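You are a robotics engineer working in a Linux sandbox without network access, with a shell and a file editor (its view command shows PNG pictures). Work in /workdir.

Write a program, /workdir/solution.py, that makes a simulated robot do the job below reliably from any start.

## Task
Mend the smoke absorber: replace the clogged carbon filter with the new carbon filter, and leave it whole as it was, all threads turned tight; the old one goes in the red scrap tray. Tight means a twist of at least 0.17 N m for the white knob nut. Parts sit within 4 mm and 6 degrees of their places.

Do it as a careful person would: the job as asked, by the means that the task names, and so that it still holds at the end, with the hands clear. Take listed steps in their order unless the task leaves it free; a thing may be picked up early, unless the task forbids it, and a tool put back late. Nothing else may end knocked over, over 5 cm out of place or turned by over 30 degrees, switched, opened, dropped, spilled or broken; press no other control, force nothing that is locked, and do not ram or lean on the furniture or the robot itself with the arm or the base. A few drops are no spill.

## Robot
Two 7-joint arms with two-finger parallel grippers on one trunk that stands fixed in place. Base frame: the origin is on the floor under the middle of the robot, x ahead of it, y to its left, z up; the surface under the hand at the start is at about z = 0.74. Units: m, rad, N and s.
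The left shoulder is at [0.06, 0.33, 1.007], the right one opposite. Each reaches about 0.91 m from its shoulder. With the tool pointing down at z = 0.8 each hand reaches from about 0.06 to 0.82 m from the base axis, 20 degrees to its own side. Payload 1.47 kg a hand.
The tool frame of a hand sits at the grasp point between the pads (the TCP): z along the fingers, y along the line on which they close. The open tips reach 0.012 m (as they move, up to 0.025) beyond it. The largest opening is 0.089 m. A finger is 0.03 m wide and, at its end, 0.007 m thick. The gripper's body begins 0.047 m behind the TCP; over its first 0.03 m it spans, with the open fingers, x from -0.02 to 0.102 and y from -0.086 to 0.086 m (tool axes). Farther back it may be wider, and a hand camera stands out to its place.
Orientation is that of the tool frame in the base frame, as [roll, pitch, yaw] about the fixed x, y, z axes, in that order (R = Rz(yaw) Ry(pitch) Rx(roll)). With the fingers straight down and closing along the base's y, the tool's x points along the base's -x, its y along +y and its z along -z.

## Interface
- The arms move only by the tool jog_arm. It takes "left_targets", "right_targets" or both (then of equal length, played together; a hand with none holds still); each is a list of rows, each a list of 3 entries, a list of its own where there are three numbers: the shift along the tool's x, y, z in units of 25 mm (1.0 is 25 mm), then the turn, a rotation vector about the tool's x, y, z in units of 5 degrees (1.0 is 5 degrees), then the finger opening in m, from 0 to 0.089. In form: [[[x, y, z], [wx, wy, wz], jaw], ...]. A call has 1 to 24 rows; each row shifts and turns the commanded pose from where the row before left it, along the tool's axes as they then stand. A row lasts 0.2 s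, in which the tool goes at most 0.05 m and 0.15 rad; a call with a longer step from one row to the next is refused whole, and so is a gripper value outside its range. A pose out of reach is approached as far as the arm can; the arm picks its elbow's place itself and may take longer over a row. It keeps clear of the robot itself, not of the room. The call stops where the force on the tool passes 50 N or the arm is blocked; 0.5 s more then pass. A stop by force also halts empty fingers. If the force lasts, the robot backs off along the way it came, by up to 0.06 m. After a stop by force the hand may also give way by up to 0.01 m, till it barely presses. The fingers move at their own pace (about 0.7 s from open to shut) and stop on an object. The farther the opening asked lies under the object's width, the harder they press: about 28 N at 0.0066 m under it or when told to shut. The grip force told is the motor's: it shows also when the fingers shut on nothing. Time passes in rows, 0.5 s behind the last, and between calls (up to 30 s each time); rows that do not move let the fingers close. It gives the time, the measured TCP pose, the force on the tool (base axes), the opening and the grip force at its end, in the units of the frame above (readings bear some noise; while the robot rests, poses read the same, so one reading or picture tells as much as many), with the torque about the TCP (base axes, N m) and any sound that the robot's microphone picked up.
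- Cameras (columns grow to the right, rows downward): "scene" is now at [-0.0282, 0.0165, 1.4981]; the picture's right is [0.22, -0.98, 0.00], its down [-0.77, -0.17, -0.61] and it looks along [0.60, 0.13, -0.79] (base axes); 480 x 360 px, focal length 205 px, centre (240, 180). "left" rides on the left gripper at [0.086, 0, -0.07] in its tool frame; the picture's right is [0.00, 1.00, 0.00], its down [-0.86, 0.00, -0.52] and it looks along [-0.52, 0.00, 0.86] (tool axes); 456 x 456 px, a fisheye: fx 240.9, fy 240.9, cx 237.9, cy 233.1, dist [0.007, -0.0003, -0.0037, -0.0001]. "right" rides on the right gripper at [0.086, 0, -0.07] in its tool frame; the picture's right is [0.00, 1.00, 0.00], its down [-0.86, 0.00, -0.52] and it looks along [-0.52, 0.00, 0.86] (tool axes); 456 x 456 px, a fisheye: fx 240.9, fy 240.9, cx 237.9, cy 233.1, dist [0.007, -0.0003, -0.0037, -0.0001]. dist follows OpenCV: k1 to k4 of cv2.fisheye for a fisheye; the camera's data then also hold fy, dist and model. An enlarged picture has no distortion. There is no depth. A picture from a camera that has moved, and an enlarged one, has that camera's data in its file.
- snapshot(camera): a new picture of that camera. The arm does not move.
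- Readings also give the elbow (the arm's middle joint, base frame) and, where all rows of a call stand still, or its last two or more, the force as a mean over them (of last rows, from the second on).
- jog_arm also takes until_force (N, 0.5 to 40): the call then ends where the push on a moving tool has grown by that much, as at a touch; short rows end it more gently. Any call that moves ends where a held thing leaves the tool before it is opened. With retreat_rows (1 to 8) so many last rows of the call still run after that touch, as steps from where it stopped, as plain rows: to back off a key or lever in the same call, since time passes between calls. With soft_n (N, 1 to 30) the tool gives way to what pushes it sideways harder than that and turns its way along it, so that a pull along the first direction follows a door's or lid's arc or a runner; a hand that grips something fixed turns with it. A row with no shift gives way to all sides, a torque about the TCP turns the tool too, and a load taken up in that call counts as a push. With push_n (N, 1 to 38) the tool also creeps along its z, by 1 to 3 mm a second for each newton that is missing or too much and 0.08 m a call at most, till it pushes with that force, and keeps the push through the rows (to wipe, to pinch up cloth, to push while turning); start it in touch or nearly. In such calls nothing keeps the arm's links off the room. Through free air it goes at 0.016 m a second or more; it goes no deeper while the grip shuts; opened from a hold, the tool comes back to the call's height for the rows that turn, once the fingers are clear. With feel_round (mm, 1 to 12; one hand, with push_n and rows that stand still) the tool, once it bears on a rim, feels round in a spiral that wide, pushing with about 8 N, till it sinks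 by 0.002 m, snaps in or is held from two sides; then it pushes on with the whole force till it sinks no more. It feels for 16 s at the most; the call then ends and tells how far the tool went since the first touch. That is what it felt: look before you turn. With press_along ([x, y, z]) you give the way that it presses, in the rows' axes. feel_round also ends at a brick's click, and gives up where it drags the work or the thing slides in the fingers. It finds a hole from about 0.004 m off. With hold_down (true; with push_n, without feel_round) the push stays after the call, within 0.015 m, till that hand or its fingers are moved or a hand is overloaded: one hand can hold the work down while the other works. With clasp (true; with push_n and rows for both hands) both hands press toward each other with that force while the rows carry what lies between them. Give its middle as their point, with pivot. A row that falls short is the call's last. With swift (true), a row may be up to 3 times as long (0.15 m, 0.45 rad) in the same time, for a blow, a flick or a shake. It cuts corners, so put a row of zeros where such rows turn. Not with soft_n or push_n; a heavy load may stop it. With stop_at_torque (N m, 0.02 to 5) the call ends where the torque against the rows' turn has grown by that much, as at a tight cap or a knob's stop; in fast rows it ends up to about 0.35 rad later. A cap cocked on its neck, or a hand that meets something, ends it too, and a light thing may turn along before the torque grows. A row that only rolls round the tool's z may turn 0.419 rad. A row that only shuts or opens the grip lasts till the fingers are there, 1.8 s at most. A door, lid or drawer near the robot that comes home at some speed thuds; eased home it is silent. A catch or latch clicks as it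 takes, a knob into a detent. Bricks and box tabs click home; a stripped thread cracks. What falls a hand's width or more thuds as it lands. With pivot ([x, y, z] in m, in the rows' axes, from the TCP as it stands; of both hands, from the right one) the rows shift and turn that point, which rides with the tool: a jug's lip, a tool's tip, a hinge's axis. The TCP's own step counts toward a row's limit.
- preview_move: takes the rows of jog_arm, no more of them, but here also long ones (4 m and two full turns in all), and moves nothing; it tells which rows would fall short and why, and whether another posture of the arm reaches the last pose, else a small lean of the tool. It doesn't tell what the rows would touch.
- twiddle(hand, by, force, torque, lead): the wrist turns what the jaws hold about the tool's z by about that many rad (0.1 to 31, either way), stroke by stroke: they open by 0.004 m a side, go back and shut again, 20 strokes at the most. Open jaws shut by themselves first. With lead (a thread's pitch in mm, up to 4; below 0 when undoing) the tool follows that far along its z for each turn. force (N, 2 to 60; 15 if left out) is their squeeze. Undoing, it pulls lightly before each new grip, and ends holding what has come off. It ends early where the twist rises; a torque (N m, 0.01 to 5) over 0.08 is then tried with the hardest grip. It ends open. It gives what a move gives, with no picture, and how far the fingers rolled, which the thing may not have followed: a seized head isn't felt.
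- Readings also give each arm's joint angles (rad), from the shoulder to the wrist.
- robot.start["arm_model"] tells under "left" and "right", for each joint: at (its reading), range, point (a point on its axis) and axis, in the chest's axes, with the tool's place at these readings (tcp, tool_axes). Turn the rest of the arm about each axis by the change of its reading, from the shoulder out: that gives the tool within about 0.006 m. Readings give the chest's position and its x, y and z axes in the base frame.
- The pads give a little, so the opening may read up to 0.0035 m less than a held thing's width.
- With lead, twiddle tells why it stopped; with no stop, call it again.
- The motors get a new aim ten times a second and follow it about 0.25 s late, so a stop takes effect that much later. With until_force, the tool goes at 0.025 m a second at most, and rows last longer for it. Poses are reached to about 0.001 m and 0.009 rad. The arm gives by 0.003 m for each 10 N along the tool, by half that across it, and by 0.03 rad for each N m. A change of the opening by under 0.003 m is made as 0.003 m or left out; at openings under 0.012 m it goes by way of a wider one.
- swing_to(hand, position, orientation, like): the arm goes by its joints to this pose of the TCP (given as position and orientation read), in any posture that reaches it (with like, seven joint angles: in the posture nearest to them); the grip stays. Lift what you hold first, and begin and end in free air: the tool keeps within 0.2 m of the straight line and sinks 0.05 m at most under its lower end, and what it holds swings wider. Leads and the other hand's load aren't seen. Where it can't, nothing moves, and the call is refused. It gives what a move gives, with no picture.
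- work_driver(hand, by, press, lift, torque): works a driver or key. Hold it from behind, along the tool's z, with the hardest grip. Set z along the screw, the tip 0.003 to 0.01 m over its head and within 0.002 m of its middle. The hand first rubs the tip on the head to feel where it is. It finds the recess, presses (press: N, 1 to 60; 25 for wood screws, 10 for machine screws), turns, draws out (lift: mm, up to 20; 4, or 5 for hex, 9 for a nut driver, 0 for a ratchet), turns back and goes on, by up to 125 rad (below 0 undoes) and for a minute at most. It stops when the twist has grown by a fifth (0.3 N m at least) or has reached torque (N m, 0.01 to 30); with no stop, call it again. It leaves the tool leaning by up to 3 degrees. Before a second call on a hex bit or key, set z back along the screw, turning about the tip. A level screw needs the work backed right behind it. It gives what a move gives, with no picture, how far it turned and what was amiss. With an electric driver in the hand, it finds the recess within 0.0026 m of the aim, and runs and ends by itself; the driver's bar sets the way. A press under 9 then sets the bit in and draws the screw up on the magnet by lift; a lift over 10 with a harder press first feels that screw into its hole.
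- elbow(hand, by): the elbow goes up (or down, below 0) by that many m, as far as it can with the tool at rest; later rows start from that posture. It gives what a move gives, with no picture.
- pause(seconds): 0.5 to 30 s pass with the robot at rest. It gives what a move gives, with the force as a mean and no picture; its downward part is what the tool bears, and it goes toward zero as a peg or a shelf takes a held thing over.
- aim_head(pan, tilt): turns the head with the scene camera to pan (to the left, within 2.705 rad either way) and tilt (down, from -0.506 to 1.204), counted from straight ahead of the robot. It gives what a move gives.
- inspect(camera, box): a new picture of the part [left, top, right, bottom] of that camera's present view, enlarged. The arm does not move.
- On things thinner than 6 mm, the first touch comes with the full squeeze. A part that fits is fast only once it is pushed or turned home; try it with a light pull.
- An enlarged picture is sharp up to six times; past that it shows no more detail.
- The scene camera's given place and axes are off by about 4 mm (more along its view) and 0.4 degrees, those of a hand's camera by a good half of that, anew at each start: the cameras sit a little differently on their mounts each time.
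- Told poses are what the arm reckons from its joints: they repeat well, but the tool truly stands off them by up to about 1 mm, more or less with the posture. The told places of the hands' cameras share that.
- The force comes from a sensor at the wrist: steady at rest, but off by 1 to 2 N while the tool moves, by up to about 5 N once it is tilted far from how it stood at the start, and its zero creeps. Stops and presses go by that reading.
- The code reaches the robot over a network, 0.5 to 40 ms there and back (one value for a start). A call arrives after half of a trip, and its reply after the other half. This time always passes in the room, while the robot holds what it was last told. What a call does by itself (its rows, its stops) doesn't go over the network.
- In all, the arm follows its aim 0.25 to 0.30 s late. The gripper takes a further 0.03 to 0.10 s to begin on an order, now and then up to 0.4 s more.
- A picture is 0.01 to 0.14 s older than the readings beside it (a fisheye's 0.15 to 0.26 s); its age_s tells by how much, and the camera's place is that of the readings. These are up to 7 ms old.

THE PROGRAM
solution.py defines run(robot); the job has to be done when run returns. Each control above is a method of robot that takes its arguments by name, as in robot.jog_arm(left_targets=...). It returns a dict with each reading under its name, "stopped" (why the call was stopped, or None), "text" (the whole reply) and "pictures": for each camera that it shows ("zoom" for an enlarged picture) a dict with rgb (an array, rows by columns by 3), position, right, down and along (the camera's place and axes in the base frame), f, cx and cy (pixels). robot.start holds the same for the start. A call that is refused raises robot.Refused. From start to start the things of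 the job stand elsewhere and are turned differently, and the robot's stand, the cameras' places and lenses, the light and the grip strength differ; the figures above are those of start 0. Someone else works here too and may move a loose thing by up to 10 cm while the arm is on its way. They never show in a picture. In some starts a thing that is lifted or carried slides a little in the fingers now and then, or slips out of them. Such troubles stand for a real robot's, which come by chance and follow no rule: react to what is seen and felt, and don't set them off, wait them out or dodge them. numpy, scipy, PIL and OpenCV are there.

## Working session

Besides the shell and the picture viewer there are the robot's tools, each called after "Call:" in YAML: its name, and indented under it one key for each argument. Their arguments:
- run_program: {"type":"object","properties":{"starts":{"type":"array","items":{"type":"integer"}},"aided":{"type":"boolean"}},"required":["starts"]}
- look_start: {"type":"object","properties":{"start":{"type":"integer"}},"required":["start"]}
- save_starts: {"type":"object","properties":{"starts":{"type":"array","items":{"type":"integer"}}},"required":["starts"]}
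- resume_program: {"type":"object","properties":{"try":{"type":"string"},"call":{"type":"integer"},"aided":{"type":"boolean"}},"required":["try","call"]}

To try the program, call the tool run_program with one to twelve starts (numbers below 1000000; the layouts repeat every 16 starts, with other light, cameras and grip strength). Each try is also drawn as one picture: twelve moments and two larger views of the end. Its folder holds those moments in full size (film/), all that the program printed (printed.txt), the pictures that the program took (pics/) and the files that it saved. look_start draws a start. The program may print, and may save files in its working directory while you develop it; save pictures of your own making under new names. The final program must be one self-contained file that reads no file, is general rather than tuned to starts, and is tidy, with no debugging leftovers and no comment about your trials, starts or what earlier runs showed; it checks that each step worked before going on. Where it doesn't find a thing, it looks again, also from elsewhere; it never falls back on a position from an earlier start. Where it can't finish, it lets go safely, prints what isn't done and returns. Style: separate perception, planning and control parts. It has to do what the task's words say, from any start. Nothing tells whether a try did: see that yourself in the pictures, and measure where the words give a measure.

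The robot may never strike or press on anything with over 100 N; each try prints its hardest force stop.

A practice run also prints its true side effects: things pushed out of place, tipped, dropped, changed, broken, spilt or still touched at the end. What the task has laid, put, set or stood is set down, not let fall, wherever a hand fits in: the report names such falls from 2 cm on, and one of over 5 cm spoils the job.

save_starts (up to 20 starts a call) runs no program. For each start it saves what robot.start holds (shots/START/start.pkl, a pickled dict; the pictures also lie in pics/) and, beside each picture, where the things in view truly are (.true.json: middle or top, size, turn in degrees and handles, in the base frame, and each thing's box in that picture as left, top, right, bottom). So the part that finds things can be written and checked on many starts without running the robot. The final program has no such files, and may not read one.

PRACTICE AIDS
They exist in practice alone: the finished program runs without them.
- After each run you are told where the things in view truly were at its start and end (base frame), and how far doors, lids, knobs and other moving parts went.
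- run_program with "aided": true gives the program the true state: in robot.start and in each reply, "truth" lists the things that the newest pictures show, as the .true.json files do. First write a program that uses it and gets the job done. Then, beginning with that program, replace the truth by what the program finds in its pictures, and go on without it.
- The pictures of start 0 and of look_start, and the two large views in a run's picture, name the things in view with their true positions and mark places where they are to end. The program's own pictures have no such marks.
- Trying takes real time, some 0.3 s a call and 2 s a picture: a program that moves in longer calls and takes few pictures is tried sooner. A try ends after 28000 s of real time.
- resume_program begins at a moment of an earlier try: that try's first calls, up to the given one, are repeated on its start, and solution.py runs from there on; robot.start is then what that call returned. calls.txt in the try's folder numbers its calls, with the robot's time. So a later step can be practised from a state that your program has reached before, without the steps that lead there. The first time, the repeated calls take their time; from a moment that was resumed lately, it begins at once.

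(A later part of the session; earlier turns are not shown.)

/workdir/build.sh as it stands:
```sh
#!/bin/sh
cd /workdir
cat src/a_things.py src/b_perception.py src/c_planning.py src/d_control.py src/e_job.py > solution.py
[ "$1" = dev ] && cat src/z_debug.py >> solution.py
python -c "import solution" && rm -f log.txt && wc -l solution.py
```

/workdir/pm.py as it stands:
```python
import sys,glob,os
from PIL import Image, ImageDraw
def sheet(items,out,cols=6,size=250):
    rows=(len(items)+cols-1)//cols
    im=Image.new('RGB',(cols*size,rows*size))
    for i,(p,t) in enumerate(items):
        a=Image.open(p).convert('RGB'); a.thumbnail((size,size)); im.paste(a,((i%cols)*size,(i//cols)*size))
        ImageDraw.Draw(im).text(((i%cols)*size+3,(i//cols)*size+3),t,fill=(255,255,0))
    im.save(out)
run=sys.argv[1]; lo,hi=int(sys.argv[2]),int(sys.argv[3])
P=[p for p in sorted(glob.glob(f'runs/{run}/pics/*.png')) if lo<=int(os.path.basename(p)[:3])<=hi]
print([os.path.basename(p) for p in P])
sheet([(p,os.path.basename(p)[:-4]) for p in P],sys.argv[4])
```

Call:
resume_program:
  try: "031_start206"
  call: 319
  aided: true

```text
start 206: the program ran to its end; ended at 562 s after 19 calls; force stops 0; side effects: sa nut1 is still touched; picture: runs/038_start206/film.png
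truly, at the start (base frame, m): smoke absorber middle [0.694, 0.04, 0.783], turned 32.0 degrees; new carbon filter middle [0.43, -0.124, 0.754], turned 173.0 degrees; absorber grille middle [0.694, 0.04, 0.822], turned 32.0 degrees; white knob nut middle [0.631, 0.001, 0.822], turned 32.0 degrees; white knob nut middle [0.758, 0.08, 0.822], turned 32.0 degrees; clogged carbon filter middle [0.694, 0.04, 0.792], turned 32.0 degrees; red scrap tray top [0.451, 0.072, 0.744], turned 2.0 degrees; leaflet middle [0.618, 0.334, 0.873], turned -9.0 degrees; scrap tray middle [0.451, 0.072, 0.754], turned 2.0 degrees
truly, at the end (base frame, m): smoke absorber middle [0.675, 0.092, 0.783], turned 61.0 degrees; new carbon filter middle [0.675, 0.092, 0.793], turned -119.0 degrees; absorber grille middle [0.675, 0.092, 0.822], turned 61.0 degrees; white knob nut middle [0.639, 0.026, 0.822], turned -19.0 degrees; white knob nut middle [0.711, 0.157, 0.829], turned 126.0 degrees; clogged carbon filter middle [0.452, 0.072, 0.758], turned 92.0 degrees; red scrap tray top [0.451, 0.072, 0.744], turned 2.0 degrees; leaflet middle [0.618, 0.334, 0.873], turned -9.0 degrees; scrap tray middle [0.451, 0.072, 0.754], turned 2.0 degrees; pulse tester middle [0.985, 0.04, 0.75], turned 80.0 degrees; servo motor middle [0.984, -0.077, 0.75], turned 12.0 degrees; brown kit box inner wall middle [1.073, -0.01, 0.741], turned to 0.0 degrees (shut 90.0, open 0.0); brown kit box left front ear middle [1.126, 0.096, 0.741], turned to -0.0 degrees (shut 90.0, open 0.0); brown kit box wall top middle [1.1, -0.01, 0.741], turned to -0.0 degrees (shut 90.0, open 0.0)
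truly, parts that move: brown kit box inner wall turns from 90 (shut) to 0 (open) degrees: 0 at the start, 0 to 0 on the way, 0 at the end; brown kit box wall top turns from 90 (shut) to 0 (open) degrees: -0 at the start, -0 to -0 on the way, -0 at the end; brown kit box left front ear turns from 90 (shut) to 0 (open) degrees: -0 at the start, -0 to -0 on the way, -0 at the end; brown kit box front wall turns from 90 (shut) to 0 (open) degrees: -0 at the start, -0 to -0 on the way, -0 at the end
['time_s: 552.1', 'left_position: [0.7108, 0.1569, 0.8488]', 'left_orientation: [-3.124, -0.007, 2.438]', 'left_force: [-0.6, -0.2, -0.7]', 'left_ft_torque: [0.06, 0.15, 0.01]', 'left_finger_gap: 0.0248', 'left_gripper_force: 28.0', 'right_position: [0.3399, -0.3297, 1.0997]', 'right_orientation: [3.14, -0.002, 0.002]', 'right_force: [0.0, -0.3, -0.5]', 'right_ft_torque: [0.07, 0.0, 0.0]', 'right_finger_gap: 0.0887', 'right_gripper_force: 0.0', "stopped in row 6 (left hand): the force on the tool changed by as much as was asked; the commanded pose now lies on the row's line, as far along as the tool got"]
lowered tcp [710.8 156.9 848.8] nut rel [74.76 -2.15] foot [0.825, 0.84] yaw 13.0 tilt 0 F [-0.6 -0.2 -0.7] T 0.01 gap 0.0248
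light tcp [710.7 157.5 851.2] nut rel [75.18 -0.8 ] foot [0.824, 0.839] yaw 13.0 tilt 0 F [ 0.  -0.5  0.1] T 0.0 gap 0.0248
roll0 tcp [710.6 157.  851.3] nut rel [75.18 -0.8 ] foot [0.824, 0.839] yaw -38.0 tilt 0 F [ 0.2 -0.5  0.2] T 0.0 gap 0.0248
roll1 tcp [710.1 157.2 851.1] nut rel [75.18 -0.8 ] foot [0.824, 0.839] yaw -90.0 tilt 0 F [-0.2 -1.4  0.2] T 0.0 gap 0.0248
roll2 tcp [710.2 156.8 850. ] nut rel [75.64 -1.68] foot [0.823, 0.838] yaw -141.0 tilt 1 F [-0.9 -1.4 -0.1] T 0.01 gap 0.0248
roll3 tcp [710.3 157.3 849.2] nut rel [75.64 -1.68] foot [0.822, 0.837] yaw 167.0 tilt 0 F [-1.2 -0.4 -0.3] T 0.01 gap 0.0248
roll4 tcp [710.5 157.3 849.8] nut rel [75.66 -0.36] foot [0.823, 0.838] yaw 117.0 tilt 0 F [ 0.1 -0.5  0.1] T 0.01 gap 0.0248
roll5 tcp [710.2 157.4 847.8] nut rel [75.18 -0.8 ] foot [0.821, 0.836] yaw 64.0 tilt 0 F [ 1.3 -1.  -2.5] T 0.0 gap 0.0248
    ~~~~^^^^^^^
  File "solution.py", line 2170, in _run
    print('free', hand.pulls_free(), hand._reading('mean force')); show('pulled')
                                     ~~~~~~~~~~~~~^^^^^^^^^^^^^^
  File "solution.py", line 1236, in _reading
    return np.array(self.rig.readings[f"{self.side}_{name}"])
                    ~~~~~~~~~~~~~~~~~^^^^^^^^^^^^^^^^^^^^^^^
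KeyError: 'left_mean force'
```

Call:
resume_program:
  try: "031_start202"
  call: 348
  aided: true

```text
start 202: the program ran to its end; ended at 622 s after 19 calls; force stops 0; side effects: sa nut1 is still touched; picture: runs/039_start202/film.png
truly, at the start (base frame, m): smoke absorber middle [0.679, -0.048, 0.783], turned -19.0 degrees; new carbon filter middle [0.674, 0.138, 0.754], turned 4.0 degrees; absorber grille middle [0.679, -0.048, 0.822], turned -19.0 degrees; white knob nut middle [0.608, -0.024, 0.822], turned -19.0 degrees; white knob nut middle [0.75, -0.072, 0.822], turned -19.0 degrees; clogged carbon filter middle [0.679, -0.048, 0.792], turned -19.0 degrees; red scrap tray top [0.372, -0.07, 0.744], turned 87.0 degrees; scrap tray middle [0.372, -0.07, 0.754], turned 87.0 degrees; leaflet middle [0.595, 0.349, 0.873], turned 6.0 degrees
truly, at the end (base frame, m): smoke absorber middle [0.618, -0.068, 0.783], turned -18.0 degrees; new carbon filter middle [0.618, -0.068, 0.792], turned -18.0 degrees; absorber grille middle [0.618, -0.068, 0.822], turned -18.0 degrees; white knob nut middle [0.546, -0.044, 0.822], turned -117.0 degrees; white knob nut middle [0.69, -0.089, 0.833], turned -36.0 degrees; clogged carbon filter middle [0.373, -0.07, 0.758], turned -3.0 degrees; red scrap tray top [0.372, -0.07, 0.744], turned 87.0 degrees; servo motor middle [0.984, -0.077, 0.75], turned 12.0 degrees; scrap tray middle [0.372, -0.07, 0.754], turned 87.0 degrees; pulse tester middle [0.985, 0.04, 0.75], turned 80.0 degrees; leaflet middle [0.595, 0.349, 0.873], turned 6.0 degrees; brown kit box inner wall middle [1.073, -0.01, 0.741], turned to 0.0 degrees (shut 90.0, open 0.0); brown kit box wall top middle [1.1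, -0.01, 0.741], turned to -0.0 degrees (shut 90.0, open 0.0)
truly, parts that move: brown kit box inner wall turns from 90 (shut) to 0 (open) degrees: 0 at the start, 0 to 0 on the way, 0 at the end; brown kit box wall top turns from 90 (shut) to 0 (open) degrees: -0 at the start, -0 to -0 on the way, -0 at the end; brown kit box right front ear turns from 90 (shut) to 0 (open) degrees: -0 at the start, -0 to -0 on the way, -0 at the end; brown kit box front wall turns from 90 (shut) to 0 (open) degrees: -0 at the start, -0 to -0 on the way, -0 at the end
['time_s: 610.0', 'left_position: [0.3398, 0.3301, 1.1001]', 'left_orientation: [3.141, 0.0, 0.003]', 'left_force: [0.6, 0.2, -0.4]', 'left_ft_torque: [-0.04, 0.07, 0.0]', 'left_finger_gap: 0.0141', 'left_gripper_force: 0.1', 'right_position: [0.6897, -0.0902, 0.8524]', 'right_orientation: [-3.141, 0.007, 3.047]', 'right_force: [0.0, -0.8, 0.6]', 'right_ft_torque: [0.08, 0.0, 0.0]', 'right_finger_gap: 0.0253', 'right_gripper_force: 27.8', "stopped in row 6 (right hand): the force on the tool changed by as much as was asked; the commanded pose now lies on the row's line, as far along as the tool got"]
lowered tcp [ 339.8  330.1 1100.1] nut rel [-75.89   0.58] foot [0.815, 0.83] yaw -99.0 tilt 0 F [ 0.6  0.2 -0.4] T 0.0 gap 0.0141
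light tcp [ 339.8  330.1 1100.1] nut rel [-75.89   0.58] foot [0.815, 0.83] yaw -99.0 tilt 0 F [ 0.7  0.2 -0.3] T 0.0 gap 0.0211
roll0 tcp [ 339.6  329.  1100.7] nut rel [-75.89   0.58] foot [0.815, 0.83] yaw -99.0 tilt 0 F [ 0.5  0.2 -0.5] T 0.0 gap 0.0211
roll1 tcp [ 339.2  330.8 1100.8] nut rel [-75.89   0.58] foot [0.815, 0.83] yaw -99.0 tilt 0 F [ 0.3  0.  -0.4] T 0.0 gap 0.0211
roll2 tcp [ 339.   330.7 1101. ] nut rel [-75.89   0.58] foot [0.815, 0.83] yaw -99.0 tilt 0 F [ 0.5  0.3 -0.8] T 0.0 gap 0.0211
roll3 tcp [ 338.7  331.  1101.1] nut rel [-75.89   0.58] foot [0.815, 0.83] yaw -99.0 tilt 0 F [ 0.8  0.2 -0.8] T 0.01 gap 0.0211
roll4 tcp [ 338.7  332.4 1101.3] nut rel [-75.89   0.58] foot [0.815, 0.83] yaw -99.0 tilt 0 F [ 0.6  0.3 -0.7] T 0.0 gap 0.0211
roll5 tcp [ 338.5  332.8 1101.6] nut rel [-75.89   0.58] foot [0.815, 0.83] yaw -99.0 tilt 0 F [ 0.6 -0.1 -0.8] T 0.0 gap 0.0211
free True [ 0.56  0.16 -0.68]
pulled tcp [ 338.3  332.9 1104.6] nut rel [-75.89   0.58] foot [0.815, 0.83] yaw -99.0 tilt 0 F [ 0.6  0.1 -0.8] T 0.0 gap 0.0211
```

```bash
cd /workdir && grep -hE "^LOWERED.*nut \(0.001" runs/0{20,25,26,29,30}_*/log.txt | awk '{print $2}' | sort | uniq -c; ./build.sh && cmp solution.py sol_final_031.py && cmp solution.py runs/031_start200/solution.py && echo same
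```

```text
     62 True
2028 solution.py
same
```

Call:
run_program:
  starts: [212,213,214,215,216,217,218,219,220,221,222,223]
  aided: false

```text
start 212: the program ran to its end; ended at 794 s after 414 calls; force stops 0; side effects: none; picture: runs/040_start212/film.png
truly, at the start (base frame, m): smoke absorber middle [0.698, 0.046, 0.783], turned 52.0 degrees; new carbon filter middle [0.489, -0.107, 0.754], turned -23.0 degrees; absorber grille middle [0.698, 0.046, 0.822], turned 52.0 degrees; white knob nut middle [0.651, -0.013, 0.822], turned 52.0 degrees; white knob nut middle [0.745, 0.105, 0.822], turned 52.0 degrees; clogged carbon filter middle [0.698, 0.046, 0.792], turned 52.0 degrees; red scrap tray top [0.45, 0.085, 0.744], turned 0.0 degrees; scrap tray middle [0.45, 0.085, 0.754], turned 0.0 degrees; leaflet middle [0.674, 0.324, 0.873], turned 10.0 degrees
truly, at the end (base frame, m): smoke absorber middle [0.699, 0.046, 0.783], turned 52.0 degrees; new carbon filter middle [0.698, 0.046, 0.792], turned 52.0 degrees; absorber grille middle [0.699, 0.047, 0.822], turned 52.0 degrees; white knob nut middle [0.653, -0.013, 0.822], turned -24.0 degrees; white knob nut middle [0.746, 0.105, 0.822], turned -61.0 degrees; clogged carbon filter middle [0.45, 0.086, 0.758], turned 0.0 degrees; red scrap tray top [0.45, 0.085, 0.744], turned 0.0 degrees; leaflet middle [0.674, 0.324, 0.873], turned 10.0 degrees; scrap tray middle [0.45, 0.085, 0.754], turned 0.0 degrees
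truly, parts that move: brown kit box inner wall turns from 90 (shut) to 0 (open) degrees: 0 at the start, 0 to 0 on the way, 0 at the end; brown kit box wall top turns from 90 (shut) to 0 (open) degrees: -0 at the start, -0 to -0 on the way, -0 at the end
The smoke absorber is mended.

start 213: the program ran to its end; ended at 950 s after 529 calls; force stops 0; side effects: none; picture: runs/040_start213/film.png
truly, at the start (base frame, m): smoke absorber middle [0.681, -0.047, 0.783], turned -16.0 degrees; new carbon filter middle [0.45, -0.099, 0.754], turned 69.0 degrees; absorber grille middle [0.681, -0.047, 0.822], turned -16.0 degrees; white knob nut middle [0.608, -0.026, 0.822], turned -16.0 degrees; white knob nut middle [0.753, -0.067, 0.822], turned -16.0 degrees; clogged carbon filter middle [0.681, -0.047, 0.792], turned -16.0 degrees; red scrap tray top [0.45, 0.085, 0.744], turned 0.0 degrees; scrap tray middle [0.45, 0.085, 0.754], turned 0.0 degrees
truly, at the end (base frame, m): smoke absorber middle [0.68, -0.056, 0.783], turned -15.0 degrees; new carbon filter middle [0.682, -0.055, 0.792], turned 165.0 degrees; absorber grille middle [0.68, -0.056, 0.822], turned -15.0 degrees; white knob nut middle [0.608, -0.037, 0.822], turned -62.0 degrees; white knob nut middle [0.753, -0.076, 0.822], turned -80.0 degrees; clogged carbon filter middle [0.437, 0.088, 0.758], turned -94.0 degrees; red scrap tray top [0.437, 0.087, 0.744], turned -4.0 degrees; scrap tray middle [0.437, 0.087, 0.754], turned -4.0 degrees
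truly, parts that move: brown kit box inner wall turns from 90 (shut) to 0 (open) degrees: 0 at the start, 0 to 0 on the way, 0 at the end; brown kit box wall top turns from 90 (shut) to 0 (open) degrees: -0 at the start, -0 to -0 on the way, -0 at the end; brown kit box right front ear turns from 90 (shut) to 0 (open) degrees: -0 at the start, -0 to -0 on the way, -0 at the end
The smoke absorber is mended.

start 214: the program ran to its end; ended at 753 s after 416 calls; force stops 0; side effects: none; picture: runs/040_start214/film.png
truly, at the start (base frame, m): smoke absorber middle [0.669, 0.042, 0.783], turned 30.0 degrees; new carbon filter middle [0.403, -0.105, 0.754], turned 113.0 degrees; absorber grille middle [0.669, 0.042, 0.822], turned 30.0 degrees; white knob nut middle [0.604, 0.004, 0.822], turned 30.0 degrees; white knob nut middle [0.734, 0.08, 0.822], turned 30.0 degrees; clogged carbon filter middle [0.669, 0.042, 0.792], turned 30.0 degrees; red scrap tray top [0.4, 0.085, 0.744], turned 0.0 degrees; leaflet middle [0.557, 0.344, 0.873], turned 5.0 degrees; scrap tray middle [0.4, 0.085, 0.754], turned 0.0 degrees
truly, at the end (base frame, m): smoke absorber middle [0.669, 0.041, 0.783], turned 31.0 degrees; new carbon filter middle [0.669, 0.041, 0.792], turned 31.0 degrees; absorber grille middle [0.67, 0.041, 0.822], turned 30.0 degrees; white knob nut middle [0.605, 0.002, 0.822], turned -15.0 degrees; white knob nut middle [0.734, 0.079, 0.822], turned -48.0 degrees; clogged carbon filter middle [0.4, 0.086, 0.758], turned 0.0 degrees; red scrap tray top [0.4, 0.085, 0.744], turned 0.0 degrees; leaflet middle [0.557, 0.344, 0.873], turned 5.0 degrees; scrap tray middle [0.4, 0.085, 0.754], turned 0.0 degrees
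truly, parts that move: brown kit box inner wall turns from 90 (shut) to 0 (open) degrees: 0 at the start, 0 to 0 on the way, 0 at the end; brown kit box wall top turns from 90 (shut) to 0 (open) degrees: -0 at the start, -0 to -0 on the way, -0 at the end; brown kit box left front ear turns from 90 (shut) to 0 (open) degrees: -0 at the start, -0 to -0 on the way, -0 at the end; brown kit box front wall turns from 90 (shut) to 0 (open) degrees: -0 at the start, -0 to -0 on the way, -0 at the end; brown kit box right front ear turns from 90 (shut) to 0 (open) degrees: -0 at the start, -0 to -0 on the way, -0 at the end
The smoke absorber is mended.

start 215: the program ran to its end; ended at 763 s after 414 calls; force stops 0; side effects: none; picture: runs/040_start215/film.png
truly, at the start (base frame, m): smoke absorber middle [0.669, 0.074, 0.783], turned 26.0 degrees; new carbon filter middle [0.407, -0.11, 0.754], turned 10.0 degrees; absorber grille middle [0.669, 0.074, 0.822], turned 26.0 degrees; white knob nut middle [0.601, 0.042, 0.822], turned 26.0 degrees; white knob nut middle [0.736, 0.107, 0.822], turned 26.0 degrees; clogged carbon filter middle [0.669, 0.074, 0.792], turned 26.0 degrees; red scrap tray top [0.4, 0.085, 0.744], turned 0.0 degrees; leaflet middle [0.564, 0.347, 0.873], turned -2.0 degrees; scrap tray middle [0.4, 0.085, 0.754], turned 0.0 degrees
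truly, at the end (base frame, m): smoke absorber middle [0.67, 0.073, 0.783], turned 25.0 degrees; new carbon filter middle [0.67, 0.074, 0.792], turned 25.0 degrees; absorber grille middle [0.669, 0.073, 0.822], turned 25.0 degrees; white knob nut middle [0.603, 0.041, 0.822], turned -41.0 degrees; white knob nut middle [0.738, 0.105, 0.822], turned -52.0 degrees; clogged carbon filter middle [0.401, 0.085, 0.758], turned 0.0 degrees; red scrap tray top [0.4, 0.085, 0.744], turned 0.0 degrees; leaflet middle [0.564, 0.347, 0.873], turned -2.0 degrees; scrap tray middle [0.4, 0.085, 0.754], turned 0.0 degrees
truly, parts that move: brown kit box inner wall turns from 90 (shut) to 0 (open) degrees: 0 at the start, 0 to 0 on the way, 0 at the end; brown kit box wall top turns from 90 (shut) to 0 (open) degrees: -0 at the start, -0 to -0 on the way, -0 at the end; brown kit box left front ear turns from 90 (shut) to 0 (open) degrees: -0 at the start, -0 to -0 on the way, -0 at the end; brown kit box front wall turns from 90 (shut) to 0 (open) degrees: -0 at the start, -0 to -0 on the way, -0 at the end; brown kit box right front ear turns from 90 (shut) to 0 (open) degrees: -0 at the start, -0 to -0 on the way, -0 at the end
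The smoke absorber is mended.

start 216: the program ran to its end; ended at 772 s after 422 calls; force stops 0; side effects: none; picture: runs/040_start216/film.png
truly, at the start (base frame, m): smoke absorber middle [0.702, -0.13, 0.783], turned -68.0 degrees; new carbon filter middle [0.58, 0.228, 0.754], turned -83.0 degrees; absorber grille middle [0.702, -0.13, 0.822], turned -68.0 degrees; white knob nut middle [0.73, -0.2, 0.822], turned -68.0 degrees; clogged carbon filter middle [0.702, -0.13, 0.792], turned -68.0 degrees; red scrap tray top [0.781, 0.124, 0.744], turned -150.0 degrees; servo motor middle [0.623, -0.385, 0.75], turned -78.0 degrees
truly, at the end (base frame, m): smoke absorber middle [0.702, -0.13, 0.783], turned -68.0 degrees; new carbon filter middle [0.703, -0.13, 0.792], turned -68.0 degrees; absorber grille middle [0.703, -0.13, 0.822], turned -68.0 degrees; white knob nut middle [0.675, -0.06, 0.822], turned -131.0 degrees; white knob nut middle [0.73, -0.2, 0.822], turned -145.0 degrees; clogged carbon filter middle [0.783, 0.125, 0.758], turned -60.0 degrees; red scrap tray top [0.781, 0.124, 0.744], turned -150.0 degrees
truly, parts that move: brown kit box inner wall turns from 90 (shut) to 0 (open) degrees: 0 at the start, 0 to 0 on the way, 0 at the end; brown kit box right front ear turns from 90 (shut) to 0 (open) degrees: -0 at the start, -0 to -0 on the way, -0 at the end; brown kit box wall top turns from 90 (shut) to 0 (open) degrees: -0 at the start, -0 to -0 on the way, -0 at the end; brown kit box front wall turns from 90 (shut) to 0 (open) degrees: -0 at the start, -0 to -0 on the way, -0 at the end; brown kit box left front ear turns from 90 (shut) to 0 (open) degrees: -0 at the start, -0 to -0 on the way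, -0 at the end; brown kit box right side turns from 90 (shut) to 0 (open) degrees: 0 at the start, 0 to 0 on the way, 0 at the end
The smoke absorber is mended.

start 217: the program ran to its end; ended at 760 s after 408 calls; force stops 0; side effects: none; picture: runs/040_start217/film.png
truly, at the start (base frame, m): smoke absorber middle [0.682, 0.062, 0.783], turned -5.0 degrees; new carbon filter middle [0.486, -0.11, 0.754], turned 170.0 degrees; absorber grille middle [0.682, 0.062, 0.822], turned -5.0 degrees; white knob nut middle [0.607, 0.068, 0.822], turned -5.0 degrees; white knob nut middle [0.756, 0.055, 0.822], turned -5.0 degrees; clogged carbon filter middle [0.682, 0.062, 0.792], turned -5.0 degrees; red scrap tray top [0.4, 0.085, 0.744], turned 0.0 degrees; scrap tray middle [0.4, 0.085, 0.754], turned 0.0 degrees; leaflet middle [0.625, 0.364, 0.873], turned 1.0 degrees
truly, at the end (base frame, m): smoke absorber middle [0.681, 0.061, 0.783], turned -5.0 degrees; new carbon filter middle [0.681, 0.061, 0.792], turned 175.0 degrees; absorber grille middle [0.681, 0.061, 0.822], turned -5.0 degrees; white knob nut middle [0.606, 0.068, 0.822], turned -83.0 degrees; white knob nut middle [0.756, 0.055, 0.822], turned -87.0 degrees; clogged carbon filter middle [0.4, 0.086, 0.758], turned 0.0 degrees; red scrap tray top [0.4, 0.085, 0.744], turned 0.0 degrees; leaflet middle [0.625, 0.364, 0.873], turned 1.0 degrees; scrap tray middle [0.4, 0.085, 0.754], turned 0.0 degrees
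truly, parts that move: brown kit box inner wall turns from 90 (shut) to 0 (open) degrees: 0 at the start, 0 to 0 on the way, 0 at the end; brown kit box wall top turns from 90 (shut) to 0 (open) degrees: -0 at the start, -0 to -0 on the way, -0 at the end; brown kit box left front ear turns from 90 (shut) to 0 (open) degrees: -0 at the start, -0 to -0 on the way, -0 at the end
The smoke absorber is mended.

start 218: the program ran to its end; ended at 784 s after 426 calls; force stops 0; side effects: none; picture: runs/040_start218/film.png
truly, at the start (base frame, m): smoke absorber middle [0.679, -0.048, 0.783], turned -19.0 degrees; new carbon filter middle [0.674, 0.138, 0.754], turned 4.0 degrees; absorber grille middle [0.679, -0.048, 0.822], turned -19.0 degrees; white knob nut middle [0.608, -0.024, 0.822], turned -19.0 degrees; white knob nut middle [0.75, -0.072, 0.822], turned -19.0 degrees; clogged carbon filter middle [0.679, -0.048, 0.792], turned -19.0 degrees; red scrap tray top [0.372, -0.07, 0.744], turned 87.0 degrees; scrap tray middle [0.372, -0.07, 0.754], turned 87.0 degrees; leaflet middle [0.595, 0.349, 0.873], turned 6.0 degrees
truly, at the end (base frame, m): smoke absorber middle [0.679, -0.047, 0.783], turned -19.0 degrees; new carbon filter middle [0.68, -0.047, 0.792], turned -19.0 degrees; absorber grille middle [0.679, -0.046, 0.822], turned -19.0 degrees; white knob nut middle [0.608, -0.023, 0.822], turned -90.0 degrees; white knob nut middle [0.75, -0.071, 0.822], turned -116.0 degrees; clogged carbon filter middle [0.372, -0.069, 0.758], turned -3.0 degrees; red scrap tray top [0.372, -0.07, 0.744], turned 87.0 degrees; leaflet middle [0.595, 0.349, 0.873], turned 6.0 degrees; scrap tray middle [0.372, -0.07, 0.754],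 turned 87.0 degrees
truly, parts that move: brown kit box inner wall turns from 90 (shut) to 0 (open) degrees: 0 at the start, 0 to 0 on the way, 0 at the end; brown kit box wall top turns from 90 (shut) to 0 (open) degrees: -0 at the start, -0 to -0 on the way, -0 at the end; brown kit box right front ear turns from 90 (shut) to 0 (open) degrees: -0 at the start, -0 to -0 on the way, -0 at the end; brown kit box front wall turns from 90 (shut) to 0 (open) degrees: -0 at the start, -0 to -0 on the way, -0 at the end
The smoke absorber is mended.

start 219: the program ran to its end; ended at 723 s after 386 calls; force stops 0; side effects: none; picture: runs/040_start219/film.png
truly, at the start (base frame, m): smoke absorber middle [0.681, 0.117, 0.783], turned -31.0 degrees; new carbon filter middle [0.431, -0.092, 0.754], turned -15.0 degrees; absorber grille middle [0.681, 0.117, 0.822], turned -31.0 degrees; white knob nut middle [0.617, 0.155, 0.822], turned -31.0 degrees; white knob nut middle [0.745, 0.078, 0.822], turned -31.0 degrees; clogged carbon filter middle [0.681, 0.117, 0.792], turned -31.0 degrees; red scrap tray top [0.4, 0.085, 0.744], turned 0.0 degrees; leaflet middle [0.523, 0.34, 0.873], turned 0.0 degrees; scrap tray middle [0.4, 0.085, 0.754], turned 0.0 degrees
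truly, at the end (base frame, m): smoke absorber middle [0.681, 0.117, 0.783], turned -31.0 degrees; new carbon filter middle [0.681, 0.117, 0.792], turned -31.0 degrees; absorber grille middle [0.682, 0.117, 0.822], turned -31.0 degrees; white knob nut middle [0.617, 0.156, 0.822], turned -113.0 degrees; white knob nut middle [0.745, 0.078, 0.822], turned -112.0 degrees; clogged carbon filter middle [0.401, 0.086, 0.758], turned 0.0 degrees; red scrap tray top [0.4, 0.085, 0.744], turned 0.0 degrees; leaflet middle [0.523, 0.34, 0.873], turned 0.0 degrees; scrap tray middle [0.4, 0.085, 0.754], turned 0.0 degrees
truly, parts that move: brown kit box inner wall turns from 90 (shut) to 0 (open) degrees: 0 at the start, 0 to 0 on the way, 0 at the end; brown kit box wall top turns from 90 (shut) to 0 (open) degrees: -0 at the start, -0 to -0 on the way, -0 at the end; brown kit box left front ear turns from 90 (shut) to 0 (open) degrees: -0 at the start, -0 to -0 on the way, -0 at the end; brown kit box front wall turns from 90 (shut) to 0 (open) degrees: -0 at the start, -0 to -0 on the way, -0 at the end
The smoke absorber is mended.

start 220: the program ran to its end; ended at 745 s after 407 calls; force stops 0; side effects: none; picture: runs/040_start220/film.png
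truly, at the start (base frame, m): smoke absorber middle [0.633, 0.123, 0.783], turned 4.0 degrees; new carbon filter middle [0.621, -0.118, 0.754], turned -77.0 degrees; absorber grille middle [0.633, 0.123, 0.822], turned 4.0 degrees; white knob nut middle [0.558, 0.118, 0.822], turned 4.0 degrees; white knob nut middle [0.708, 0.128, 0.822], turned 4.0 degrees; clogged carbon filter middle [0.633, 0.123, 0.792], turned 4.0 degrees; red scrap tray top [0.4, 0.085, 0.744], turned 0.0 degrees; scrap tray middle [0.4, 0.085, 0.754], turned 0.0 degrees; leaflet middle [0.672, 0.327, 0.873], turned 4.0 degrees
truly, at the end (base frame, m): smoke absorber middle [0.632, 0.123, 0.783], turned 4.0 degrees; new carbon filter middle [0.632, 0.124, 0.792], turned 4.0 degrees; absorber grille middle [0.633, 0.123, 0.822], turned 4.0 degrees; white knob nut middle [0.558, 0.118, 0.822], turned -73.0 degrees; white knob nut middle [0.707, 0.128, 0.822], turned -74.0 degrees; clogged carbon filter middle [0.4, 0.087, 0.758], turned 0.0 degrees; red scrap tray top [0.4, 0.085, 0.744], turned 0.0 degrees; leaflet middle [0.672, 0.327, 0.873], turned 4.0 degrees; scrap tray middle [0.4, 0.085, 0.754], turned 0.0 degrees
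truly, parts that move: brown kit box inner wall turns from 90 (shut) to 0 (open) degrees: 0 at the start, 0 to 0 on the way, 0 at the end; brown kit box wall top turns from 90 (shut) to 0 (open) degrees: -0 at the start, -0 to -0 on the way, -0 at the end; brown kit box left front ear turns from 90 (shut) to 0 (open) degrees: -0 at the start, -0 to -0 on the way, -0 at the end; brown kit box front wall turns from 90 (shut) to 0 (open) degrees: -0 at the start, -0 to -0 on the way, -0 at the end
The smoke absorber is mended.

start 221: the program ran to its end; ended at 779 s after 420 calls; force stops 0; side effects: none; picture: runs/040_start221/film.png
truly, at the start (base frame, m): smoke absorber middle [0.692, 0.005, 0.783], turned -23.0 degrees; new carbon filter middle [0.452, -0.103, 0.754], turned 121.0 degrees; absorber grille middle [0.692, 0.005, 0.822], turned -23.0 degrees; white knob nut middle [0.622, 0.034, 0.822], turned -23.0 degrees; white knob nut middle [0.761, -0.024, 0.822], turned -23.0 degrees; clogged carbon filter middle [0.692, 0.005, 0.792], turned -23.0 degrees; red scrap tray top [0.4, 0.085, 0.744], turned 0.0 degrees; scrap tray middle [0.4, 0.085, 0.754], turned 0.0 degrees; leaflet middle [0.607, 0.339, 0.873], turned 8.0 degrees
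truly, at the end (base frame, m): smoke absorber middle [0.692, 0.005, 0.783], turned -23.0 degrees; new carbon filter middle [0.691, 0.006, 0.792], turned 157.0 degrees; absorber grille middle [0.692, 0.006, 0.822], turned -23.0 degrees; white knob nut middle [0.623, 0.034, 0.822], turned -104.0 degrees; white knob nut middle [0.761, -0.024, 0.822], turned -103.0 degrees; clogged carbon filter middle [0.401, 0.085, 0.758], turned 0.0 degrees; red scrap tray top [0.4, 0.085, 0.744], turned 0.0 degrees; leaflet middle [0.607, 0.339, 0.873], turned 8.0 degrees; scrap tray middle [0.4, 0.085, 0.754], turned 0.0 degrees
truly, parts that move: brown kit box inner wall turns from 90 (shut) to 0 (open) degrees: 0 at the start, 0 to 0 on the way, 0 at the end; brown kit box wall top turns from 90 (shut) to 0 (open) degrees: -0 at the start, -0 to -0 on the way, -0 at the end; brown kit box right front ear turns from 90 (shut) to 0 (open) degrees: -0 at the start, -0 to -0 on the way, -0 at the end; brown kit box front wall turns from 90 (shut) to 0 (open) degrees: -0 at the start, -0 to -0 on the way, -0 at the end; brown kit box left front ear turns from 90 (shut) to 0 (open) degrees: -0 at the start, -0 to -0 on the way, -0 at the end
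The smoke absorber is mended.

start 222: the program ran to its end; ended at 838 s after 457 calls; force stops 0; side effects: none; picture: runs/040_start222/film.png
truly, at the start (base frame, m): smoke absorber middle [0.694, 0.04, 0.783], turned 32.0 degrees; new carbon filter middle [0.43, -0.125, 0.754], turned 173.0 degrees; absorber grille middle [0.694, 0.04, 0.822], turned 32.0 degrees; white knob nut middle [0.631, 0.0, 0.822], turned 32.0 degrees; white knob nut middle [0.758, 0.079, 0.822], turned 32.0 degrees; clogged carbon filter middle [0.694, 0.04, 0.792], turned 32.0 degrees; red scrap tray top [0.451, 0.072, 0.744], turned 2.0 degrees; scrap tray middle [0.451, 0.072, 0.754], turned 2.0 degrees; leaflet middle [0.618, 0.334, 0.873], turned -9.0 degrees
truly, at the end (base frame, m): smoke absorber middle [0.694, 0.039, 0.783], turned 32.0 degrees; new carbon filter middle [0.694, 0.039, 0.792], turned -149.0 degrees; absorber grille middle [0.694, 0.039, 0.822], turned 31.0 degrees; white knob nut middle [0.63, 0.0, 0.822], turned 45.0 degrees; white knob nut middle [0.758, 0.079, 0.822], turned -48.0 degrees; clogged carbon filter middle [0.451, 0.072, 0.758], turned 2.0 degrees; red scrap tray top [0.451, 0.072, 0.744], turned 2.0 degrees; leaflet middle [0.618, 0.334, 0.873], turned -9.0 degrees
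truly, parts that move: brown kit box inner wall turns from 90 (shut) to 0 (open) degrees: 0 at the start, 0 to 0 on the way, 0 at the end; brown kit box wall top turns from 90 (shut) to 0 (open) degrees: -0 at the start, -0 to -0 on the way, -0 at the end; brown kit box left front ear turns from 90 (shut) to 0 (open) degrees: -0 at the start, -0 to -0 on the way, -0 at the end; brown kit box front wall turns from 90 (shut) to 0 (open) degrees: -0 at the start, -0 to -0 on the way, -0 at the end; brown kit box right front ear turns from 90 (shut) to 0 (open) degrees: -0 at the start, -0 to -0 on the way, -0 at the end
The smoke absorber is mended.

start 223: the program ran to its end; ended at 766 s after 405 calls; force stops 0; side effects: none; picture: runs/040_start223/film.png
truly, at the start (base frame, m): smoke absorber middle [0.651, 0.161, 0.783], turned 3.0 degrees; new carbon filter middle [0.696, -0.064, 0.754], turned -89.0 degrees; absorber grille middle [0.651, 0.161, 0.822], turned 3.0 degrees; white knob nut middle [0.576, 0.156, 0.822], turned 3.0 degrees; white knob nut middle [0.726, 0.165, 0.822], turned 3.0 degrees; clogged carbon filter middle [0.651, 0.161, 0.792], turned 3.0 degrees; red scrap tray top [0.434, -0.001, 0.744], turned 16.0 degrees; leaflet middle [0.65, 0.371, 0.873], turned 1.0 degrees; scrap tray middle [0.434, -0.001, 0.754], turned 16.0 degrees
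truly, at the end (base frame, m): smoke absorber middle [0.651, 0.161, 0.783], turned 3.0 degrees; new carbon filter middle [0.65, 0.16, 0.792], turned 3.0 degrees; absorber grille middle [0.651, 0.161, 0.822], turned 3.0 degrees; white knob nut middle [0.576, 0.156, 0.822], turned -74.0 degrees; white knob nut middle [0.726, 0.165, 0.822], turned -73.0 degrees; clogged carbon filter middle [0.435, -0.001, 0.758], turned -73.0 degrees; red scrap tray top [0.434, -0.001, 0.744], turned 16.0 degrees; leaflet middle [0.65, 0.371, 0.873], turned 1.0 degrees
truly, parts that move: brown kit box inner wall turns from 90 (shut) to 0 (open) degrees: 0 at the start, 0 to 0 on the way, 0 at the end; brown kit box left front ear turns from 90 (shut) to 0 (open) degrees: -0 at the start, -0 to -0 on the way, -0 at the end; brown kit box wall top turns from 90 (shut) to 0 (open) degrees: -0 at the start, -0 to -0 on the way, -0 at the end
The smoke absorber is mended.
```

```bash
cd /workdir && python - <<'EOF'
import glob,re
for d in sorted(glob.glob('/workdir/runs/040_*')):
    L=[l.split() for l in open(d+'/calls.txt') if l[0].isdigit()]
    ch={'jog_arm':'.','swing_to':'','inspect':'I','twiddle':'T','aim_head':'H','pause':'p','snapshot':'S'}
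    s=''.join(ch.get(l[3],'?') for l in L)
    s=re.sub(r'\.{5,}',lambda m:f'({len(m.group())})',s).replace('.','')
    print(d[-3:],len(L),s.count('I'),s)
EOF
for s in 213 222; do echo $s; ls runs/040_start$s/pics | grep png | tr '\n' ' ' | sed 's/_zoom.png//g'; echo; done
```

```text
212 414 46 HpSIIIII(13)III(39)I(6)III(39)I(7)IIIII(7)I(6)II(7)II(6)II(7)II(6)II(7)II(6)II(7)III(11)II(31)TTTT(6)I(7)III(10)II(31)TTTT(6)I(13)I
213 529 60 HpSIIIII(13)IIIIII(38)I(6)III(39)I(6)II(7)I(6)II(7)II(6)II(7)II(6)II(7)II(6)II(7)IIIIIIIIIII(7)III(10)II(31)T(5)T(9)T(5)T(5)T(5)T(5)TIII(7)TTTT(6)I(7)III(11)II(31)TTTT(6)I(13)I
214 416 46 HpSIIIII(12)III(38)I(6)III(38)I(6)IIIII(7)I(6)II(7)II(6)II(7)II(6)II(7)II(6)II(7)III(10)II(31)TTTT(6)I(7)III(11)II(31)TTTT(6)I(12)I
215 414 46 HpSIIIII(13)III(38)I(6)III(38)I(6)IIIII(7)I(6)II(7)II(6)II(7)II(6)II(7)II(6)II(7)III(10)II(31)TTTT(6)I(7)III(10)II(31)TTTT(6)I(12)I
216 422 46 HpSIIIII(13)IIIIII(38)I(6)III(38)I(6)II(7)I(6)II(7)II(6)II(7)II(6)II(7)II(6)II(7)III(10)II(31)TTTT(6)I(7)III(10)II(31)TTTT(6)I(12)I
217 408 46 HpSIIIII(12)III(38)I(6)III(38)I(6)IIIII(7)I(6)II(7)II(6)II(7)II(6)II(7)II(6)II(7)III(10)II(31)TTTT(6)I(7)III(10)II(31)TTTT(6)I(13)I
218 426 46 HpSIIIII(12)IIIIII(38)I(6)III(39)I(6)II(7)I(6)II(7)II(6)II(7)II(6)II(7)II(6)II(7)III(11)II(31)TTTT(6)I(7)III(10)II(31)TTTT(6)I(12)I
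219 386 43 HpSIIIII(13)III(38)I(6)III(39)I(6)II(7)I(6)II(7)II(6)II(7)II(6)II(7)II(6)II(7)III(10)II(31)TTTT(6)I(7)III(10)II(31)TTTT(6)I(12)I
220 407 46 HpSIIIII(12)III(39)I(6)III(38)I(6)II(7)I(6)II(7)II(7)IIIII(7)II(6)II(7)II(6)II(7)III(10)II(31)TTTT(6)I(7)III(10)II(31)TTTT(6)I(12)I
221 420 46 HpSIIIII(12)III(38)I(6)IIIIII(39)I(6)II(7)I(6)II(7)II(6)II(7)II(6)II(7)II(6)II(7)III(10)II(31)TTTT(6)I(7)III(10)II(31)TTTT(6)I(12)I
222 457 49 HpSIIIII(12)III(38)I(6)IIIIIII(39)I(6)II(7)I(6)II(7)II(6)II(7)II(6)II(7)II(7)II(6)II(7)III(28)II(31)TTTT(6)I(7)III(10)II(31)TTTT(6)I(13)I
223 405 46 HpSIIIII(12)III(38)I(6)III(38)I(6)II(7)I(6)II(7)II(6)IIIII(7)II(6)II(7)II(6)II(7)III(10)II(31)TTTT(6)I(7)III(10)II(31)TTTT(6)I(12)I
213
000_left.png 000_right.png 000_scene.png 011_scene.png 012 017 020 025 029 047 055 058 063 068 070 120 128 136 138 184 191 199 208 216 223 232 235 243 247 256 259 266 273 281 285 293 297 310 313 316 321 326 329 333 336 340 344 347 356 359 362 376 378 461 464 466 490 498 501 504 518 520 565 581 
222
000_left.png 000_right.png 000_scene.png 010_scene.png 011 016 019 024 028 045 050 052 102 110 117 120 125 130 133 136 183 190 198 207 215 222 231 234 242 245 254 257 264 271 281 286 294 297 306 311 321 324 327 361 363 412 421 424 427 439 441 490 506 
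```

View /workdir/runs/040_start213/film.png

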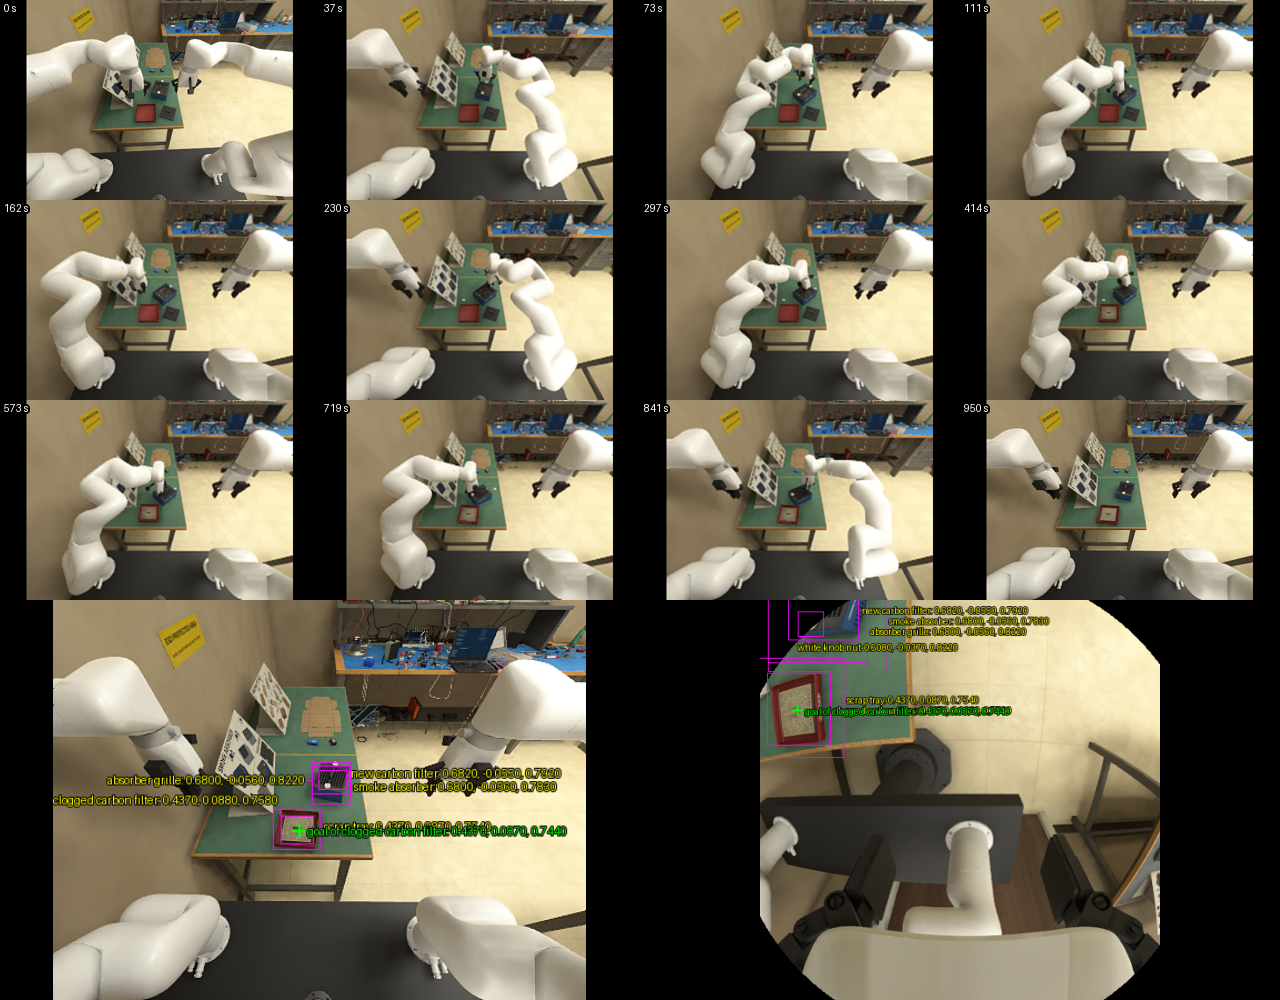

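```bash
cd /workdir && python - <<'EOF'
import sys
sys.argv=['pm','031_start201','1','0','/tmp/x.png']
src=open('pm.py').read().split("run=sys.argv")[0]
exec(src)
I=[(f'runs/040_start213/pics/{n:03d}_zoom.png',f'213:{n}') for n in (297,310,313,316,321,326,329,333,336,340,344,347,356,359,362,376,378,461,464,466,490,498,565,581)]
sheet(I,'m.png')
EOF
awk 'NR>1{d=$2-p; if($1>=250 && $1<=432) printf "%s:%s(%.1f) ", $1, substr($4,1,1), d} {p=$2}' runs/040_start213/calls.txt | cut -c1-2400
```

```text
250:j(0.9) 251:s(0.9) 252:j(1.1) 253:j(0.7) 254:i(0.0) 255:j(1.5) 256:s(2.1) 257:j(0.7) 258:i(0.0) 259:s(2.6) 260:s(2.5) 261:j(0.9) 262:j(0.7) 263:j(5.4) 264:j(1.1) 265:j(1.7) 266:s(2.6) 267:s(2.4) 268:j(1.2) 269:j(0.7) 270:i(0.0) 271:s(1.9) 272:j(0.7) 273:i(0.0) 274:s(3.2) 275:j(0.7) 276:i(0.0) 277:s(3.2) 278:s(3.0) 279:j(0.8) 280:i(0.0) 281:s(2.5) 282:s(2.4) 283:s(1.8) 284:j(0.7) 285:i(0.0) 286:s(3.1) 287:j(0.7) 288:i(0.1) 289:s(3.1) 290:s(3.0) 291:j(0.8) 292:i(0.0) 293:s(3.5) 294:j(0.7) 295:i(0.0) 296:s(3.1) 297:j(0.8) 298:i(0.0) 299:s(3.1) 300:s(3.1) 301:j(0.7) 302:i(0.0) 303:s(5.9) 304:j(0.7) 305:i(0.0) 306:j(1.0) 307:j(0.8) 308:j(5.3) 309:j(1.1) 310:j(5.4) 311:j(1.6) 312:j(0.8) 313:i(0.0) 314:j(1.1) 315:j(0.7) 316:i(0.1) 317:j(1.8) 318:j(0.7) 319:i(0.1) 320:j(0.8) 321:j(1.9) 322:j(0.8) 323:j(3.3) 324:j(1.1) 325:j(0.8) 326:j(0.9) 327:j(0.9) 328:s(1.5) 329:s(3.8) 330:s(0.8) 331:j(1.0) 332:j(0.7) 333:i(0.0) 334:j(1.1) 335:i(0.0) 336:j(2.1) 337:j(0.7) 338:j(2.5) 339:j(0.9) 340:j(3.9) 341:j(0.9) 342:j(3.1) 343:j(1.0) 344:j(3.3) 345:j(0.9) 346:j(3.4) 347:j(0.9) 348:j(3.5) 349:j(0.9) 350:j(3.4) 351:j(0.9) 352:j(3.3) 353:j(0.9) 354:j(3.4) 355:j(0.9) 356:j(3.3) 357:j(1.0) 358:j(3.4) 359:j(1.4) 360:j(3.4) 361:j(1.0) 362:j(3.3) 363:j(0.9) 364:j(5.1) 365:j(1.3) 366:j(2.4) 367:t(2.4) 368:j(1.5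) 369:j(1.1) 370:j(1.2) 371:j(0.9) 372:j(1.4) 373:t(2.3) 374:j(1.5) 375:j(1.2) 376:j(3.4) 377:j(0.9) 378:j(3.1) 379:j(1.0) 380:j(3.4) 381:j(1.0) 382:j(2.6) 383:t(2.3) 384:j(1.6) 385:j(0.9) 386:j(3.5) 387:j(0.9) 388:j(2.5) 389:t(2.3) 390:j(1.6) 391:j(0.9) 392:j(3.5) 393:j(0.9) 394:j(2.3) 395:t(2.4) 396:j(1.5) 397:j(0.9) 398:j(3.5) 399:j(0.9) 400:j(2.4) 401:t(2.3) 402:j(1.5) 403:j(1.1) 404:j(3.9) 405:j(1.0) 406:j(2.3) 407:t(2.3) 408:j(1.5) 409:j(1.0) 410:s(3.5) 411:j(1.2) 412:j(0.7) 413:i(0.0) 414:s(1.3) 415:j(0.7) 416:i(0.0) 417:j(1.2) 418:i(0.0) 419:j(2.0) 420:j(0.7) 421:j(2.5) 422:j(1.5) 423:j(0.9) 424:j(0.9) 425:j(1.3) 426:t(11.5) 427:t(11.5) 428:t(11.3) 429:t(11.6) 430:j(0.9) 431:j(0.9) 432:j(1.9) 
```

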